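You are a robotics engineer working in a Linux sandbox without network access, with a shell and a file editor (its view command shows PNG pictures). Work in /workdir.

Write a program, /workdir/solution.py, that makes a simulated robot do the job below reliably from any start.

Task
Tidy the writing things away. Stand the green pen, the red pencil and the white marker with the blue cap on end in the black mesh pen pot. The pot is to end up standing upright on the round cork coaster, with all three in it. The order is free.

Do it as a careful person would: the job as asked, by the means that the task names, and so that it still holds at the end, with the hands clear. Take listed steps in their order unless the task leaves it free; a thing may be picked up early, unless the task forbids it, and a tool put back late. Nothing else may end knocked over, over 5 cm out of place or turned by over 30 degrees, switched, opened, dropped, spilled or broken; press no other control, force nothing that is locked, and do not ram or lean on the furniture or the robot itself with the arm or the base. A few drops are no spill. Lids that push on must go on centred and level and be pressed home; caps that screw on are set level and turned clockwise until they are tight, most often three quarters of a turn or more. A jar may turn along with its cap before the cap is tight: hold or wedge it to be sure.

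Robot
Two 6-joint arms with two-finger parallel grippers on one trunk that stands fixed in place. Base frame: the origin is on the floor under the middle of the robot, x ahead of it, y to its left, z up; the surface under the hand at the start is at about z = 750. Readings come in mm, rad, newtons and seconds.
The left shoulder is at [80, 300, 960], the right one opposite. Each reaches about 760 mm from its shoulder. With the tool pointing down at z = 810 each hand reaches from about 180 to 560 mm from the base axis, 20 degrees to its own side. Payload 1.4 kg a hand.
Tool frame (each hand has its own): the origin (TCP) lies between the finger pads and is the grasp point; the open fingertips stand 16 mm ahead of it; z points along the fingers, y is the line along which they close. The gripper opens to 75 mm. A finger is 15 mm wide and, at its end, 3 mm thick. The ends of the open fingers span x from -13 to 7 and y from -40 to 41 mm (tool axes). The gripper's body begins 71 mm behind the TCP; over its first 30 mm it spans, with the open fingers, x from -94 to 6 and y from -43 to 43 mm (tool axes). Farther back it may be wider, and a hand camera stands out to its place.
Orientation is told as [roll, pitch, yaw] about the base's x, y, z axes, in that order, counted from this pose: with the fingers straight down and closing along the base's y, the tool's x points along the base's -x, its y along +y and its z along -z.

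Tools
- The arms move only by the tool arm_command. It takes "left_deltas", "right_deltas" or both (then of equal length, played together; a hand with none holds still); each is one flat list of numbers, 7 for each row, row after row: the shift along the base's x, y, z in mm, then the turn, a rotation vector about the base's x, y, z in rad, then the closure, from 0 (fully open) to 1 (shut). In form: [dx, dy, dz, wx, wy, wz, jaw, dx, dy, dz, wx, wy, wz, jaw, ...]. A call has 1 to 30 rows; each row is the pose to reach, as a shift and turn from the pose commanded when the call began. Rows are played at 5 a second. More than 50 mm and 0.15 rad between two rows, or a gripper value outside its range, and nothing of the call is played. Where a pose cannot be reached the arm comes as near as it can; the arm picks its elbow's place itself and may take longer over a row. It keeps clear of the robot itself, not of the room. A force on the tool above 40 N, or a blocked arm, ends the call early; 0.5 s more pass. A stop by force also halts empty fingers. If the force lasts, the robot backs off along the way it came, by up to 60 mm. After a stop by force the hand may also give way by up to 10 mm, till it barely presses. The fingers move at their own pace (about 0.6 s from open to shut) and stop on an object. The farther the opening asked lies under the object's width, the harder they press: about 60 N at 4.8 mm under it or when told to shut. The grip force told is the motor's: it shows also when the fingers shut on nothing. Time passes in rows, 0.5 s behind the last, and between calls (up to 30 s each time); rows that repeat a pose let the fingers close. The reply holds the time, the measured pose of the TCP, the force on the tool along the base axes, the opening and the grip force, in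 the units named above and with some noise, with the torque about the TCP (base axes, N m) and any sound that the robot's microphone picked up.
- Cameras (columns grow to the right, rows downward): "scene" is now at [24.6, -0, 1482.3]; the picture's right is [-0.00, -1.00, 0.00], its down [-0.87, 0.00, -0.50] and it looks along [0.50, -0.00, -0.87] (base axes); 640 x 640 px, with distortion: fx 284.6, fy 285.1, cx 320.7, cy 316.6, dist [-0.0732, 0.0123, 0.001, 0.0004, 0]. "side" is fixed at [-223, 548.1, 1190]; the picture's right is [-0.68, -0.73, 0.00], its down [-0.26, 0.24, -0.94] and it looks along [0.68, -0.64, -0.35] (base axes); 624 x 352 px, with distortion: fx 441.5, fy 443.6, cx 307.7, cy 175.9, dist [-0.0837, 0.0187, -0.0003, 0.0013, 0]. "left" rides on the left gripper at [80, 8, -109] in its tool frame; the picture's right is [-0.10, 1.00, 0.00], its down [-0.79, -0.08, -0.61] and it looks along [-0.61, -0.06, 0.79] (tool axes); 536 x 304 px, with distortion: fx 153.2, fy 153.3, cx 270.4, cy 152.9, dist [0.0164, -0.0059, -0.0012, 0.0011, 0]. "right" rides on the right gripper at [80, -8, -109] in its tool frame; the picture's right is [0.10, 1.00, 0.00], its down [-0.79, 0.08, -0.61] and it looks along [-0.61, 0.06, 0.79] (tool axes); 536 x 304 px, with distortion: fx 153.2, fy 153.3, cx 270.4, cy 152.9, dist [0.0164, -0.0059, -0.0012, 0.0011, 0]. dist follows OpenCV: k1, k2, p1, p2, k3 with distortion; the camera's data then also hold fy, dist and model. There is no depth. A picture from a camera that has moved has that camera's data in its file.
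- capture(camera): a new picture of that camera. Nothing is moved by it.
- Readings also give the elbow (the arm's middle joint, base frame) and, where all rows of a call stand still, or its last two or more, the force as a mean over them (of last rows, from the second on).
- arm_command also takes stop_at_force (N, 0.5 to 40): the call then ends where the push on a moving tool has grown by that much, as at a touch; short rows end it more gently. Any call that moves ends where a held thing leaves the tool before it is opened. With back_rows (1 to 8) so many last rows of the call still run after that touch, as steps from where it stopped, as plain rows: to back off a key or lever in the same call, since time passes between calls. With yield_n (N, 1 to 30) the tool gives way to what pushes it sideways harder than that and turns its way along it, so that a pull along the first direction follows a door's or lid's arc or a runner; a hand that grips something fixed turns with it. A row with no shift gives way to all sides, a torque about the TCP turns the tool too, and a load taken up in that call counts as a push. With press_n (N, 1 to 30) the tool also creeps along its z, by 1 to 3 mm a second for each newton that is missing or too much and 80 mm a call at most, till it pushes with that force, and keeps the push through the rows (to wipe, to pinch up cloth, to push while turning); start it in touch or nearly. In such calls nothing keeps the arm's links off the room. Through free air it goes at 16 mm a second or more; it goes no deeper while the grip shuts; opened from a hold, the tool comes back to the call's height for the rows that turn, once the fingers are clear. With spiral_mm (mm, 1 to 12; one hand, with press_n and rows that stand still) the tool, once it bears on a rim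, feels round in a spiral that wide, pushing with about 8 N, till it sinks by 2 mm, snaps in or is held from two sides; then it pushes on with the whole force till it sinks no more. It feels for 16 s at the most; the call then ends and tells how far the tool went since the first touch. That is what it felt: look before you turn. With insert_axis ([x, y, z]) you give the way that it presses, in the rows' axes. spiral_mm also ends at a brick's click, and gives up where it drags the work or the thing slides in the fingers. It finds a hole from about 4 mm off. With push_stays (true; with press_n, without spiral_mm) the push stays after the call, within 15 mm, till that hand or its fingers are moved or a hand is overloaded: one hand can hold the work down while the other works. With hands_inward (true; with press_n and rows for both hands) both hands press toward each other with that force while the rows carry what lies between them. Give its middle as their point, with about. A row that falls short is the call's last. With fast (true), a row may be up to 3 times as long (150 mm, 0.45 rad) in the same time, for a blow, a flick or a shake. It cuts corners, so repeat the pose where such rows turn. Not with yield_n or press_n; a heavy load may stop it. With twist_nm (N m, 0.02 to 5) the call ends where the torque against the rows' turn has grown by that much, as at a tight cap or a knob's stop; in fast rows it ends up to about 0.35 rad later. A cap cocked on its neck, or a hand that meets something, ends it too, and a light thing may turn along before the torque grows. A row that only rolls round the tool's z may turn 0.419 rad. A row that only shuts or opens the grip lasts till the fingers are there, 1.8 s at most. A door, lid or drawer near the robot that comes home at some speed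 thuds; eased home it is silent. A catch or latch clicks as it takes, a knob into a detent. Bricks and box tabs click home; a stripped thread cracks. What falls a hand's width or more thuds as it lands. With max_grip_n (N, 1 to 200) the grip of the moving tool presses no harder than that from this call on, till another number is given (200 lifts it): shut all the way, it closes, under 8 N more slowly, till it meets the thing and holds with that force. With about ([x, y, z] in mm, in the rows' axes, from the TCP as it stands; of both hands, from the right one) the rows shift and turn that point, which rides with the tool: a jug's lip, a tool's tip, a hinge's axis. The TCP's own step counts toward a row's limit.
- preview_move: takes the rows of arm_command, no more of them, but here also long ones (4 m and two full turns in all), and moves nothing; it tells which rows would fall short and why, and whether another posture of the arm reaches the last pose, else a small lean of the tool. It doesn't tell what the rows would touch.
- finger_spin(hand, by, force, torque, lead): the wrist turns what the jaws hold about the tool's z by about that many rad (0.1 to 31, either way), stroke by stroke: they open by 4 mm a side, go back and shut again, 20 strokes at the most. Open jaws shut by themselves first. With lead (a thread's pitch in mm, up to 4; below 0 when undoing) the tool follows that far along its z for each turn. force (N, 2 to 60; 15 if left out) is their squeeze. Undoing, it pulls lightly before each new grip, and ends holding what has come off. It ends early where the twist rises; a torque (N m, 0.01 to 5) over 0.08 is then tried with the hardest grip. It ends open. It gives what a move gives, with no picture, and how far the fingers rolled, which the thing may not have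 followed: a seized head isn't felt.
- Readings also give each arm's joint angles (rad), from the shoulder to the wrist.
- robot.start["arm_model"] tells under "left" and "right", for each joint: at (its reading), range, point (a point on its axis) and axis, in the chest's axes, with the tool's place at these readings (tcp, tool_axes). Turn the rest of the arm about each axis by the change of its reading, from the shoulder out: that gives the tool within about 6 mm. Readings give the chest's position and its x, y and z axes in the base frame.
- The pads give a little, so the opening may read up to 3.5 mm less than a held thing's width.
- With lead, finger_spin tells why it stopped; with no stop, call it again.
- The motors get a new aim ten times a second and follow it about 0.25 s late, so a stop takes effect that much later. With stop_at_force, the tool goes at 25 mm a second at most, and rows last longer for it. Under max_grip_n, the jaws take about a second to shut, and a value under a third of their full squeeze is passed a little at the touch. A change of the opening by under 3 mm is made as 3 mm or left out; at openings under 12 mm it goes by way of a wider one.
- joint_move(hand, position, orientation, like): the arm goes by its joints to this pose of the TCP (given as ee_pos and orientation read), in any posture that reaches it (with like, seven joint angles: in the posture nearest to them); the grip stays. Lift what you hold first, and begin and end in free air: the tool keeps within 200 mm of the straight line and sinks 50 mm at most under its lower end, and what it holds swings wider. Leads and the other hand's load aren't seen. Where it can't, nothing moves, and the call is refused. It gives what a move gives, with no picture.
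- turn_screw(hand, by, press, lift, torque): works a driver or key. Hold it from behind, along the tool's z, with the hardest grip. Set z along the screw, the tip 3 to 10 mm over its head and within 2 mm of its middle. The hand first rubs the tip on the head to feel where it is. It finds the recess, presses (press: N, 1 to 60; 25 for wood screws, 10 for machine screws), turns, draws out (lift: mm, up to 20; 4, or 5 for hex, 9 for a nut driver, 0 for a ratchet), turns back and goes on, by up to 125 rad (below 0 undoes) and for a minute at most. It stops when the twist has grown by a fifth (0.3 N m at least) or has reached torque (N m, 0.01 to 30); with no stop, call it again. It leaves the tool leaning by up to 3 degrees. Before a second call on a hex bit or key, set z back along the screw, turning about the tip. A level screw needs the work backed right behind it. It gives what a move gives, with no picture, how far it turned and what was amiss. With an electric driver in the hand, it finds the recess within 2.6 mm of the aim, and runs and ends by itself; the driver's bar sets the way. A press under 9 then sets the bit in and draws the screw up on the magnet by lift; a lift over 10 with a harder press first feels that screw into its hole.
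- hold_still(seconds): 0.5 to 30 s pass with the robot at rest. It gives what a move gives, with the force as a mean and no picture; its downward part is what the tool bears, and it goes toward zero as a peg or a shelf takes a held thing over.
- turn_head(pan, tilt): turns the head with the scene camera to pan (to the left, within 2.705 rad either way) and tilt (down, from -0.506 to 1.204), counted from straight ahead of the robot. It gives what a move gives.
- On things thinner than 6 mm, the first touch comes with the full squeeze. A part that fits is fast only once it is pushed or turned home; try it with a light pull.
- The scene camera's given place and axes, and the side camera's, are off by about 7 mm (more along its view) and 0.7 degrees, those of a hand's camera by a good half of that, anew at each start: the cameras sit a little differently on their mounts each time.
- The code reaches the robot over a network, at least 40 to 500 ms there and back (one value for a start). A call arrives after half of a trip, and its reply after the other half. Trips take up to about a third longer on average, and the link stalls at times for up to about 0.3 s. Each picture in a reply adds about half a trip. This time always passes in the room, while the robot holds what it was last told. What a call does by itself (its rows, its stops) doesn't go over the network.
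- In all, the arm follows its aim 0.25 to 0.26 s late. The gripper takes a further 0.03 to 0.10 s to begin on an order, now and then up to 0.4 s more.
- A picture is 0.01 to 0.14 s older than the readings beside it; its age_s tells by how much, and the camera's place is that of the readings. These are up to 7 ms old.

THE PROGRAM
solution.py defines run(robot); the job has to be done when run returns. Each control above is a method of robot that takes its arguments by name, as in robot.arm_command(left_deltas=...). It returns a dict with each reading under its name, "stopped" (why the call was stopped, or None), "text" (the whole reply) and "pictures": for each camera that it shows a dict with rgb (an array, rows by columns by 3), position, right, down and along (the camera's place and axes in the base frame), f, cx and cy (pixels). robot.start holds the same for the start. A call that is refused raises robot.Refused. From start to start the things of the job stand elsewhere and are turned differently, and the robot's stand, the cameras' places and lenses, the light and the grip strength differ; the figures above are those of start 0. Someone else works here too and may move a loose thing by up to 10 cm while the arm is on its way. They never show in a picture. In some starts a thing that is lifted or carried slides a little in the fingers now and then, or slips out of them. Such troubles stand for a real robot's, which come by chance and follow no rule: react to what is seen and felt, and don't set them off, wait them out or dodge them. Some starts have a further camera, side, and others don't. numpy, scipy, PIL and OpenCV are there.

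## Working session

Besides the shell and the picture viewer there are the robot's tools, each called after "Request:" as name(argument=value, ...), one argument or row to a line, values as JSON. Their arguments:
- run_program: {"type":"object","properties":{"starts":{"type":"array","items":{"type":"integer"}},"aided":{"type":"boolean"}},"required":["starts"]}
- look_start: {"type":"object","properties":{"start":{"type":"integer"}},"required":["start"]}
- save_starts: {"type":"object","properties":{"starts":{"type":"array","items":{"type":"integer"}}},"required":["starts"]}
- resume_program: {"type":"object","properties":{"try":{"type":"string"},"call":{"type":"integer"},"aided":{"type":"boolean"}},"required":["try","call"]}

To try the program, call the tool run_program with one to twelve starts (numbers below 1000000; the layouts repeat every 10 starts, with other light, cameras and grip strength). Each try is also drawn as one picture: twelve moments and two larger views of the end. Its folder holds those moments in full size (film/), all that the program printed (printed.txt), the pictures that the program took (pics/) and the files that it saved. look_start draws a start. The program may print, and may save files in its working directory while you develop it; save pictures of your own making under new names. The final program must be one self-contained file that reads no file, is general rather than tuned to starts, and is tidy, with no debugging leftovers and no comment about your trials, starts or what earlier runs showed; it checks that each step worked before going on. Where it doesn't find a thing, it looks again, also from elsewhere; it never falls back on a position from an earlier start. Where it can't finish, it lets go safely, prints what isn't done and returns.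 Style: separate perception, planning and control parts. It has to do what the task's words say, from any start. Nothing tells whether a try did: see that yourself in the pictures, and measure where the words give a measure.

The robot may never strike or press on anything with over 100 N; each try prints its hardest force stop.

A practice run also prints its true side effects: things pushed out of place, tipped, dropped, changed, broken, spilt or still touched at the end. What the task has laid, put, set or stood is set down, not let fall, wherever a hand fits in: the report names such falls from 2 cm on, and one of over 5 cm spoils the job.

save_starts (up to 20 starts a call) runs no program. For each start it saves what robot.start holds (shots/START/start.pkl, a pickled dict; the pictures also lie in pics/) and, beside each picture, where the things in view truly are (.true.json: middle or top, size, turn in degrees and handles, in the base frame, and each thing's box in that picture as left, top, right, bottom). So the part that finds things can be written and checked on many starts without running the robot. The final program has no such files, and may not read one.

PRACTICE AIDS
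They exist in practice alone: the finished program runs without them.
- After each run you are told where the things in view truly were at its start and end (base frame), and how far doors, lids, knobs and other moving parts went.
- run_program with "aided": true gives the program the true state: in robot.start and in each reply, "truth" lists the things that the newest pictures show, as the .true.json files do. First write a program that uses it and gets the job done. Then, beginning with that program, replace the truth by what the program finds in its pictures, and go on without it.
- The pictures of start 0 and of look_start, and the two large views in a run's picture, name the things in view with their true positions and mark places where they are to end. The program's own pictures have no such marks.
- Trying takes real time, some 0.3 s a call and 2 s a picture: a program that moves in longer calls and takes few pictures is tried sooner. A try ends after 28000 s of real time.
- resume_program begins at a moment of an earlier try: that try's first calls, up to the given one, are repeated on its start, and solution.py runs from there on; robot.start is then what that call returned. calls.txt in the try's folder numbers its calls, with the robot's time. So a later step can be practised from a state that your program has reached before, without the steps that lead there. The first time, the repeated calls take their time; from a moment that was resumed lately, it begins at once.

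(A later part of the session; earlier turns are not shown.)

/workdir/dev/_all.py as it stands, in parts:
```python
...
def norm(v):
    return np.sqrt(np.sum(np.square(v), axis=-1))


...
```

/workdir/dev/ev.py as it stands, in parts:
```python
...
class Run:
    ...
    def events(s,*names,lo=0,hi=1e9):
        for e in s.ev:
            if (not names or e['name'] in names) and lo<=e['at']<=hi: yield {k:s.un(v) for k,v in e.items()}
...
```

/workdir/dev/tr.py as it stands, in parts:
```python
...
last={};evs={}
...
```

View /workdir/runs/007_start4/film.png

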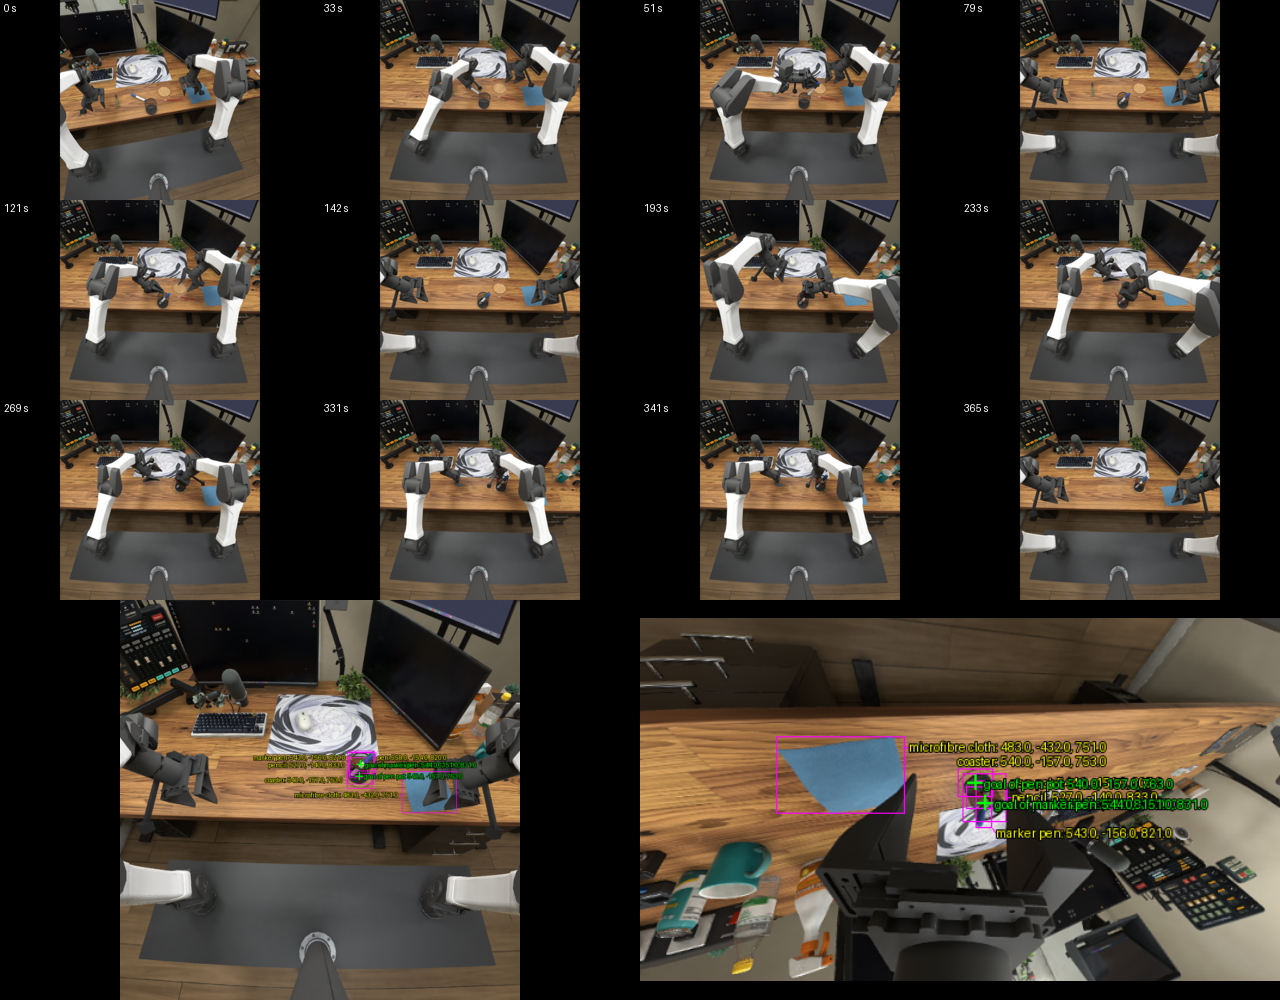

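```bash
cd /workdir/dev && cat ev.py cv.py tr.py t.sh && python3 cv.py 7_4 7_7 7_8 2>&1 | tail -60
```

```text
from draw import *
import _all
KN={k.name:k for k in KINDS}
TN={'marker':'marker pen','pen':'pen','pencil':'pencil'}
class Run:
    def __init__(s,n):
        a,_,b=str(n).partition('_');s.d=glob.glob(f'/workdir/runs/{int(a):03d}_start{b or chr(42)}')[0]
        s.log=pickle.load(open(s.d+'/log.pkl','rb'))
        s.ev,s.models,s.head_step=pickle.load(open(s.d+'/events.pkl','rb'))
    def un(s,x):
        if isinstance(x,tuple):
            if x[0]=='View':
                v=View(s.log[x[1]][2]['pictures'][x[2]]);v.pose=Pose(x[3],x[4]);v.call,v.camera=x[1],x[2]
                v.free_depth=cv2.imdecode(x[5],cv2.IMREAD_UNCHANGED).astype(np.float32);return v
            if x[0]=='Kind': return KN[x[1]]
            if x[0]=='Arm': return dict(hand=x[1],pose=s.un(x[2]),width=x[3],held=s.un(x[4]))
            if x[0]=='Data':
                c=getattr(_all,x[1],None);f={k:s.un(v) for k,v in x[2].items()}
                try: return c(**f)
                except Exception: return f
            if x[0]=='Dict': return {s.un(k):s.un(v) for k,v in x[1]}
        if isinstance(x,list): return [s.un(v) for v in x]
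        return x
    def events(s,*names,lo=0,hi=1e9):
        for e in s.ev:
            if (not names or e['name'] in names) and lo<=e['at']<=hi: yield {k:s.un(v) for k,v in e.items()}
    def truth(s,at,back=3):
        th={}
        for i in range(max(at-back,0),min(at,len(s.log))):
            r=s.log[i][2]
            if isinstance(r,dict):
                for t in r.get('truth') or []: th[t['name']]=t
        return th
from redo import *
import _all
for n,r,e,kind,c in cases('find_coaster',sys.argv[1:]):
    th=r.truth(e['at'],6);views=e['args'][0]
    pot=np.array(th['pen pot']['centre'])+offset(r,e['at'])-49*UP if 'pen pot' in th else None
    G=level_grid((230,-480),(740,480),4.,750).reshape(-1,3);G=G[norm(G-c)<200]
    res=find_coaster(views,G,pot);a=find_coaster.last
    neg=find_coaster(views,G[norm(G-c)>75],pot);b=find_coaster.last
    on=pot is not None and norm((pot-c)[:2])<60
    if on or res is None or norm((res-c)[:2])>4 or (neg is not None and norm(neg-res)>20): print(n,e['at'],''.join(v.camera[0] for v in views),'ON' if on else '',res is not None and f0(res-c),a,'| neg',neg is not None and f0(neg-c),b)
from ev import *
r=Run(sys.argv[1])
lo=int(sys.argv[2]) if len(sys.argv)>2 else 0; hi=int(sys.argv[3]) if len(sys.argv)>3 else 1e9
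last={};evs={}
for e in r.ev: evs.setdefault(e['at'],[]).append(e)
f0=lambda v:'['+' '.join(f'{x:.0f}' for x in v)+']'
f1=lambda v:'['+' '.join(f'{x:.1f}' for x in v)+']'
for i,(n,k,rep) in enumerate(r.log):
    if not lo<=i<=hi:
        for t in (isinstance(rep,dict) and rep.get('truth')) or []: last[t['name']]=np.array(t['centre'])
        continue
    s=''
    for e in evs.get(i,[]):
        nm=e['name']
        if nm in('slide','touch_down','grip','open','follow','pot_rod','carry_pot','lay','shift_rod'):
            if nm=='follow' and 'slide' in s: continue
            s+=nm+' '
            if nm=='slide' and e.get('after'):
                a=r.un(e['after'])[0];g=r.un(e['args'][1]);d=g.step_to(a['pose']);s+='miss'+f1(d[:3])+f1(np.degrees(d[3:]))+' '
        elif nm=='locate':
            res=r.un(e['result']);g=r.un(e['args'][2])
            s+='fix '+('NONE ' if res is None else f'{res.match:.2f} '+f1(g.step_to(res.pose)[:3])+f1(np.degrees(g.step_to(res.pose)[3:]))+' ')
        elif nm.startswith('find_'):
            res=r.un(e['result']);th=r.truth(i)
            kind=[a for a in r.un(e['args'][1:3]) if isinstance(a,(Kind,Rod))]
            kind=kind and (kind[0].kind if isinstance(kind[0],Rod) else kind[0])
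            t=th.get(TN[kind.name] if kind else 'coaster' if 'coaster' in nm else 'pen pot')
            if res is None:
                if not(kind and t and nm!='find_held' and (t['centre'][2]>780)==(nm=='find_lying')): s+=f'{nm[5:]}:{kind.name if kind else ""} NONE '
                continue
            p=res.rod.middle if kind else res[:3]+([0,0,-3] if 'coaster' in nm else [0,0,49])
            s+=f'{nm[5:]}{":"+kind.name if kind else ""}'+(f0(p-t['centre']) if t else '?')+(f'({res.score:.0f}) ' if kind else ' ')
    if isinstance(rep,str): s+='REFUSED '+rep
    elif n=='arm_command':
        h='left' if 'left_deltas' in k else 'right'
        s=f"{h[0]}{len(k[h+'_deltas'])//7} {s}w={rep[h+'_gripper_width']} f={f0(rep[h+'_ft_force'])} {rep['stopped'] or ''}"
        if any(w in rep['text'] for w in('sound','hear','thud','click')): s+=' SOUND '+[l for l in rep['text'].split('\n') if any(w in l for w in('sound','hear','thud','click'))][0][:90]
    for t in (isinstance(rep,dict) and rep.get('truth')) or []:
        if t['name'] in('pencil','pen','marker pen','pen pot','coaster'):
            c=np.array(t['centre'])
            if t['name'] not in last or norm(c-last[t['name']])>1.5: s+=f" <{t['name']} {f0(c)} y{t.get('yaw'):.0f} t{t.get('tilt')}>";last[t['name']]=c
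    if s: print(i,s)
python3 tr.py "$@" | sed -e 's/<\(pencil\|pen\|marker pen\) \[[^>]*> *//g' | cut -c1-230 | grep -v "^[0-9]* [lr][0-9]* \(follow\|open\)\? \?w=[0-9.]* f=\[[-0-9 ]*\] *$" | grep -v "^[0-9]* fix 0.[6-9][0-9] [^ ]* [^ ]* [^ ]* [^ ]* [^ ]* *$"
7_4 3 s  [12 3 3] [0.51 0.7 ] | neg False [0.05 0.29]
7_4 12 lrs  [-3 1 3] [0.78 1.38] | neg [-145 135 3] [0.17 1.1 ]
7_4 122 rls ON [-2 0 3] [0.68 1.53] | neg False [-0.02  0.39]
7_4 127 rls ON [-2 0 3] [0.7  1.53] | neg False [-0.02  0.38]
7_4 136 s ON [-4 0 3] [0.18 0.47] | neg False [0.02 0.77]
7_4 138 s ON [-1 -1 3] [0.19 0.47] | neg False [0.02 0.77]
7_4 138 lrs ON [-1 1 3] [0.21 0.92] | neg False [0.01 1.98]
7_4 155 rls ON [1 -1 3] [0.9  1.43] | neg False [-0.04  1.12]
7_4 161 rls ON [1 0 3] [0.88 1.43] | neg False [-0.02  0.18]
7_4 165 rls ON [1 1 3] [0.88 1.47] | neg False [-0.02  0.19]
7_4 174 s ON [1 1 3] [0.26 0.44] | neg False [0.02 0.77]
7_4 176 s ON [1 1 3] [0.26 0.44] | neg False [0.02 0.09]
7_4 176 lrs ON [1 2 3] [0.39 0.97] | neg False [0.01 1.99]
7_7 3 s  [-12 12 3] [0.38 0.56] | neg False [0.03 0.37]
7_7 10 lrs  [1 4 3] [1.06 1.57] | neg False [-0.02  1.17]
7_7 89 lrs  [1 5 3] [1.07 1.57] | neg False [-0.02  0.76]
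7_7 108 rls  [2 6 3] [0.46 0.65] | neg False [0.06 0.28]
7_7 116 rls ON [1 5 3] [0.47 1.37] | neg False [0.01 0.64]
7_7 124 s ON [3 4 3] [0.19 0.35] | neg False [0.02 0.64]
7_7 126 s ON [1 1 3] [0.19 0.36] | neg False [0.03 0.63]
7_7 126 lrs ON [-0 1 3] [0.53 0.97] | neg False [-0.03  0.73]
7_7 145 rls ON [1 0 3] [0.71 1.29] | neg False [0.04 0.55]
7_7 149 rls ON [1 0 3] [0.67 1.35] | neg False [0.01 0.4 ]
7_7 157 s ON [-1 3 3] [0.16 0.36] | neg False [0.03 0.63]
7_7 159 s ON [0 3 3] [0.16 0.36] | neg False [0.03 0.63]
7_7 159 lrs ON [-0 3 3] [0.47 1.01] | neg False [-0.03  0.65]
7_8 3 s  [10 15 3] [0.47 0.68] | neg False [0.07 0.26]
7_8 5 s  [3 4 3] [0.47 0.68] | neg False [0.05 0.52]
7_8 8 s  [4 4 3] [0.47 0.68] | neg False [0.05 0.57]
7_8 118 rls ON [-2 2 3] [0.28 1.1 ] | neg False [0. 0.]
7_8 122 rls ON [-1 1 3] [0.33 1.16] | neg False [0.   0.01]
7_8 131 s ON [0 1 3] [0.21 0.44] | neg False [0.   0.76]
7_8 133 s ON [2 2 3] [0.21 0.44] | neg False [0.   0.76]
7_8 133 lrs ON [1 2 3] [0.47 1.07] | neg False [-0.05  0.6 ]
```

```bash
cd /workdir/dev && sh t.sh 7_4 110 176
```

```text
110 r3 follow w=4.9 f=[4 3 -3]  <pen pot [398 -13 820] y88 t4> 
114 r12 carried_pot[-3 -4 -0] coaster[-8 -1 0] slide miss[-2.8 -0.8 1.4][-0.0 0.4 -0.6] w=4.9 f=[-4 -1 -1]  <pen pot [458 -78 823] y88 t3> 
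118 r14 carried_pot[-5 -1 1] coaster[-8 -2 0] slide miss[-1.8 0.9 0.3][0.3 0.5 -0.1] w=4.9 f=[-5 -0 -2]  <pen pot [533 -157 818] y88 t3> 
122 r2 carried_pot[-6 -3 0] coaster[-8 -2 0] slide miss[0.5 -0.8 -1.4][-0.1 0.2 0.3] w=4.9 f=[-6 -2 -3] 
127 r2 carried_pot[-6 -2 0] coaster[-9 -2 0] slide miss[-0.3 -1.0 -0.3][0.1 0.1 -0.0] w=4.9 f=[1 -0 -0]  <pen pot [532 -158 812] y89 t3> 
128 r11 touch_down w=4.9 f=[3 1 4]  <pen pot [533 -157 807] y88 t4> 
129 r4 open w=16.1 f=[1 0 2]  <pen pot [534 -158 805] y88 t0> 
130 r10 slide miss[-0.1 1.7 -2.7][0.5 0.0 0.4] w=16.1 f=[0 0 -2]  
136 coaster[-10 -2 0] 
138 l17 fix 0.80 [0.6 2.2 1.2][-0.1 0.2 -0.1] coaster[-12 -4 0] pot[-10 -3 0] coaster[-11 -2 0] pot[-10 -3 0] potted:marker[-10 -3 -0](209) potted:pen[-11 -2 3](38) potted:pencil[-10 -4 -1](141) carry_pot follow w=74.9 f=[-9 0 2] 
143 r6 pot[-10 -4 0] potted:marker[-8 -4 -1](211) potted:pen[-9 -3 3](110) potted:pencil[-9 -2 -1](149) slide miss[1.3 1.3 2.5][-0.1 -1.0 -0.3] w=22.0 f=[-1 1 2] 
147 r2 pot[-10 -4 0] potted:marker[-7 -5 -1](198) potted:pen[-9 -4 1](79) potted:pencil[-9 -3 -1](160) slide miss[-0.7 -0.7 -2.2][-0.3 0.2 0.0] w=22.0 f=[1 2 1] 
148 r6 slide miss[-0.8 -0.5 -2.2][-0.3 0.5 -0.1] w=22.0 f=[3 2 -0] 
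149 r7 grip w=5.2 f=[-2 -1 1]  <pen pot [537 -162 807] y97 t4> 
150 r4 slide miss[0.6 2.3 -5.0][0.3 0.0 0.0] w=5.2 f=[-2 -0 -2]  <pen pot [534 -163 817] y97 t5> 
151 r2 follow w=5.2 f=[10 4 -3]  <pen pot [537 -160 819] y97 t4> 
155 r2 carried_pot[-11 -7 1] coaster[-9 -4 0] slide miss[-0.9 -2.4 -2.9][-0.3 0.4 -0.2] w=5.2 f=[-8 -5 -2]  <pen pot [543 -156 825] y97 t3> 
156 r2 follow w=5.2 f=[-1 -0 -0]  <pen pot [542 -156 823] y97 t4> 
157 r2 follow w=5.2 f=[-7 -4 -2]  <pen pot [540 -157 818] y97 t4> 
161 r2 carried_pot[-10 -8 1] coaster[-9 -3 0] slide miss[1.2 0.8 -0.8][-0.1 0.0 -0.1] w=5.2 f=[-4 -3 -2]  <pen pot [542 -154 819] y97 t4> 
165 r3 carried_pot[-10 -8 1] coaster[-9 -4 0] slide miss[1.2 1.1 0.9][0.0 -0.2 -0.0] w=5.2 f=[1 -0 0]  <pen pot [543 -153 811] y97 t4> 
166 r11 touch_down w=5.2 f=[4 1 4]  <pen pot [544 -153 807] y97 t4> 
167 r4 open w=16.1 f=[2 0 1]  <pen pot [544 -152 805] y98 t0> 
168 r10 slide miss[0.4 -1.6 -3.5][-1.0 0.0 0.1] w=16.1 f=[9 6 -0]  
174 coaster[-9 -3 0] 
```

```bash
cd /workdir/dev && sh t.sh 7_7 100 160; echo; sh t.sh 7_10 12 30;
```

```text
101 r6 slide miss[-1.2 0.4 0.8][0.1 -0.3 0.2] w=22.1 f=[2 2 2] 
102 r7 grip w=5.4 f=[-0 -2 2]  <pen pot [302 86 801] y-101 t4> 
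103 r4 slide miss[1.2 1.4 2.9][-0.1 0.0 -0.0] w=5.4 f=[0 0 -4]  <pen pot [298 82 807] y-101 t5> 
104 r3 follow w=5.4 f=[-2 -2 -4]  <pen pot [302 88 821] y-101 t4> 
108 r20 carried_pot[-4 3 1] coaster[1 9 0] slide miss[-0.1 0.5 4.2][-0.2 -0.4 0.0] w=5.4 f=[-4 -2 -2]  <pen pot [403 -31 824] y-114 t4> 
112 r14 carried_pot[-4 7 0] coaster[-0 7 0] slide miss[-1.2 1.2 2.4][0.2 -0.3 0.2] w=5.4 f=[-6 -1 -1]  <pen pot [468 -116 822] y-123 t4> 
116 r3 carried_pot[-3 8 0] coaster[-1 9 0] slide miss[2.5 -0.4 1.7][0.2 -0.3 0.1] w=5.4 f=[-0 0 1]  <pen pot [472 -116 811] y-124 t4> 
117 r11 touch_down w=5.4 f=[3 1 3]  <pen pot [472 -116 807] y-123 t4> 
118 r4 open w=15.5 f=[1 1 1]  <pen pot [472 -116 805] y-124 t0> 
119 r10 slide miss[-1.6 -1.2 -3.0][0.1 0.6 -0.3] w=15.5 f=[-10 -2 -4] 
124 coaster[1 7 0] 
126 l13 fix 0.86 [0.4 0.7 1.1][-0.1 0.1 -0.0] coaster[3 7 0] pot[3 6 0] coaster[3 8 0] pot[3 6 0] potted:marker[4 7 -0](117) potted:pen[1 4 1](75) potted:pencil[2 6 -1](90) carry_pot follow w=75.0 f=[-0 1 2] 
131 r6 pot[3 7 0] potted:marker[6 5 -1](87) potted:pen[2 4 0](65) potted:pencil[1 6 -1](155) slide miss[2.8 -0.2 0.8][0.1 -0.4 -0.1] w=22.1 f=[-5 -3 -0] 
135 r2 pot[3 7 0] potted:marker[6 4 -1](64) potted:pen[2 5 1](39) potted:pencil[2 6 -1](111) slide miss[0.4 0.1 -0.4][-0.0 -0.2 0.0] w=22.1 f=[1 -0 3] 
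138 r6 slide miss[-1.7 -1.5 -0.3][-0.3 0.4 0.3] w=22.1 f=[-3 -2 1] 
139 r7 grip w=5.0 f=[-1 -2 -0]  <pen pot [476 -113 807] y-117 t4> 
140 r4 slide miss[-0.4 -1.0 0.5][-0.1 0.1 -0.1] w=5.0 f=[4 2 -4]  <pen pot [471 -116 815] y-117 t3> 
141 r3 follow w=5.0 f=[1 1 -3]  <pen pot [476 -114 825] y-117 t4> 
145 r3 carried_pot[4 5 2] coaster[4 7 0] slide miss[-0.3 0.6 0.3][0.1 0.2 -0.4] w=5.0 f=[5 1 -2]  <pen pot [463 -114 819] y-118 t4> 
149 r3 carried_pot[5 6 2] coaster[3 7 0] slide miss[-0.6 0.5 3.3][0.3 -0.4 0.1] w=5.0 f=[-2 -1 1]  <pen pot [464 -113 812] y-118 t4> 
150 r11 touch_down w=5.0 f=[0 -0 3]  <pen pot [468 -111 808] y-118 t5> 
151 r4 open w=16.0 f=[1 0 2]  <pen pot [467 -111 805] y-117 t0> 
152 r10 slide miss[-0.8 -0.2 -3.1][0.0 0.2 -0.1] w=16.0 f=[0 1 -0]  <pen pot [462 -111 805] y-115 t0> 
157 coaster[3 9 0] 

12 r17 fix 0.80 [0.4 -3.2 1.6][0.4 -0.3 0.2] coaster[3 10 0] pot[-3 9 0] coaster[2 10 0] pot[-3 9 0] lying:marker[-6 6 0](182) lying:pen[-4 5 0](79) lying:pencil[1 8 0](265) pot_rod follow w=74.9 f=[-8 -1 -4] 
18 l15 lying:marker[-3 7 0](134) follow w=42.1 f=[4 1 -2] 
25 coaster[2 10 0] 
27 r17 fix 0.79 [0.1 -0.6 0.1][0.1 -0.1 -0.0] coaster[2 10 0] pot[-3 9 0] coaster[2 11 0] pot[-3 9 0] lying:marker[-3 7 0](185) lying:pen[-4 4 0](80) lying:pencil[1 8 0](268) pot_rod follow w=74.9 f=[-2 -0 -0] 
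```

```bash
cd /workdir/dev && cat > jumps.py <<'EOF'
from ev import *
for n in sys.argv[1:]:
    r=Run(n);last={}
    for i,(nm,k,rep) in enumerate(r.log):
        if not isinstance(rep,dict): continue
        for t in rep.get('truth') or []:
            c=np.array(t['centre'])
            if t['name'] in last:
                d=norm(c-last[t['name']]);flat=abs(c[2]-last[t['name']][2])<2
                if d>8 and flat and (c[2]<762 or (t['name']=='pen pot' and c[2]<806)): print(n,i,nm,t['name'],last[t['name']],c)
            last[t['name']]=c
EOF
python3 jumps.py 5_5 6_0 6_1 6_2 6_3 7_4 7_6 7_7 7_8 7_9 7_10; cat redo.py; python3 - <<'EOF'
from ev import *
r=Run('7_10')
for e in r.events('find_lying',lo=10,hi=30):
    if e['result'] and e['args'][1].name=='marker': print(e['at'],e['result'].rod.ends,e['result'].score,e['result'].seen,e['result'].in_view)
EOF
sh t.sh 7_6 39 62
```

```text
7_4 32 arm_command pen pot [397. -30. 799.] [399. -20. 799.]
7_6 69 arm_command pen pot [421.  53. 799.] [413.  32. 799.]
7_9 103 arm_command pen pot [523.  45. 799.] [529.  53. 800.]
7_10 15 arm_command marker pen [426. 228. 759.] [396. 163. 759.]
"""redo.py name runs...: re-runs a detector on the recorded views"""
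from ev import *
import _all
f0=lambda v:'['+' '.join(f'{x:.0f}' for x in v)+']'
def offset(r,at):
    es=[e for e in r.ev if e['name']=='read_scene' and e['at']<=at] or [e for e in r.ev if e['name']=='read_scene']
    e=es[-1];sc=r.un(e['result']);th=r.truth(e['at'],4);d=[]
    if sc.pot is not None and 'pen pot' in th: d+=[sc.pot+49*UP-th['pen pot']['centre']]*2
    for k,rod in {**sc.lying,**sc.potted}.items():
        if TN[k.name] in th: d.append(rod.middle-th[TN[k.name]]['centre'])
    return np.median(d,0)*[1,1,0] if d else np.zeros(3)
def cases(name,runs):
    for n in runs:
        r=Run(n)
        for e in r.events(name):
            a=e['args']
            kind={'find_lying':lambda:a[1],'find_potted':lambda:a[1],'find_held':lambda:a[2].kind}.get(name,lambda:None)()
            t=r.truth(e['at'],4).get(TN[kind.name] if kind else 'coaster' if 'coaster' in name else 'pen pot')
            if t is None: t=r.truth(e['at'],14).get(TN[kind.name] if kind else 'coaster' if 'coaster' in name else 'pen pot')
            if t is None: continue
            yield n,r,e,kind,np.array(t['centre'])+offset(r,e['at'])
if __name__=='__main__':
    name=sys.argv[1];tot=[];thr=float(os.environ.get('THR',6))
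    for n,r,e,kind,c in cases(name,sys.argv[2:]):
        a=e['args'];should=True
        if name=='find_lying':
            a[2]=lambda p:(p[...,0]>150)&(norm(p[...,:2])<820)&(np.abs(p[...,1])<560);should=c[2]<775
            if os.environ.get('NEAR') and len(a)<4: continue
        if name=='find_potted': should=c[2]>790 and norm((c-a[2])[:2])<45
        res=getattr(_all,name)(*a)
        p=None if res is None else res.rod.middle if kind else res[:3]+([0,0,-3] if 'coaster' in name else [0,0,49])
        err=None if p is None else p-c
        tot.append((should,res is not None,0 if err is None else norm(err)))
        if should!=(res is not None) or (should and norm(err)>thr):
            print(n,e['at'],kind.name if kind else '',''.join(v.camera[0] for v in a[0]),'should' if should else 'FALSE',err is not None and f0(err),res and kind and (round(res.score),res.seen,res.in_view) if kind else '')
    t=np.array(tot,float);ok=(t[:,0]>0)&(t[:,1]>0)
    print(len(t),'cases; missed',int(((t[:,0]>0)&(t[:,1]==0)).sum()),'false',int(((t[:,0]==0)&(t[:,1]>0)).sum()),'err med/90/max',np.percentile(t[ok,2],[50,90,100]))
12 [[452.85 175.08 759.  ]
 [386.93 292.89 759.  ]] 182.02680500425424 [40.92 30.   49.04] [46.96 43.34 53.87]
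18 [[436.74 118.02 759.  ]
 [349.45 221.   759.  ]] 133.73106675012613 [45.72 51.22] [45.87 53.69]
27 [[437.22 118.88 759.  ]
 [349.6  221.58 759.  ]] 185.36151945019628 [36.69 35.07 50.33] [42.05 48.23 53.7 ]
39 r13 fix 0.79 [-0.3 -0.8 -0.4][0.2 -0.0 0.1] coaster[-4 2 0] pot[-4 2 0] coaster[-4 3 0] pot[-4 2 0] potted:marker[-5 1 0](151) lying:pen[-5 2 0](47) lying:pencil[-3 1 0](260) pot_rod follow w=75.0 f=[-8 -3 -1] 
43 l7 lying:pen[-4 1 0](104) slide miss[1.4 -0.4 -0.6][0.1 0.0 0.3] w=35.0 f=[-6 2 2] 
45 l3 fix 0.82 [0.3 -0.0 0.6][0.2 0.1 0.1] lying:pen[-5 1 0](62) slide miss[2.4 -1.1 1.4][-0.3 -0.8 -0.2] w=35.0 f=[3 0 4] 
48 l11 touch_down w=35.0 f=[-2 1 5] 
49 l7 grip w=7.9 f=[2 -0 3] 
50 l6 slide miss[-8.2 4.7 -10.2][0.7 2.2 0.1] w=8.0 f=[5 -3 -1]  
51 l26 follow w=0.0 f=[0 1 -0] stopped in row 11 (left hand): the held thing left the tool; the commanded pose is now the measured one 
57 coaster[-3 2 0] 
59 l16 fix 0.80 [0.1 -0.0 0.3][0.0 0.1 -0.0] coaster[-4 3 0] pot[-4 2 0] coaster[-5 3 0] pot[-4 2 0] potted:marker[-5 1 0](147) lying:pen[-6 0 0](53) lying:pencil[-4 2 0](270) pot_rod follow w=74.8 f=[-9 -2 2] 
```

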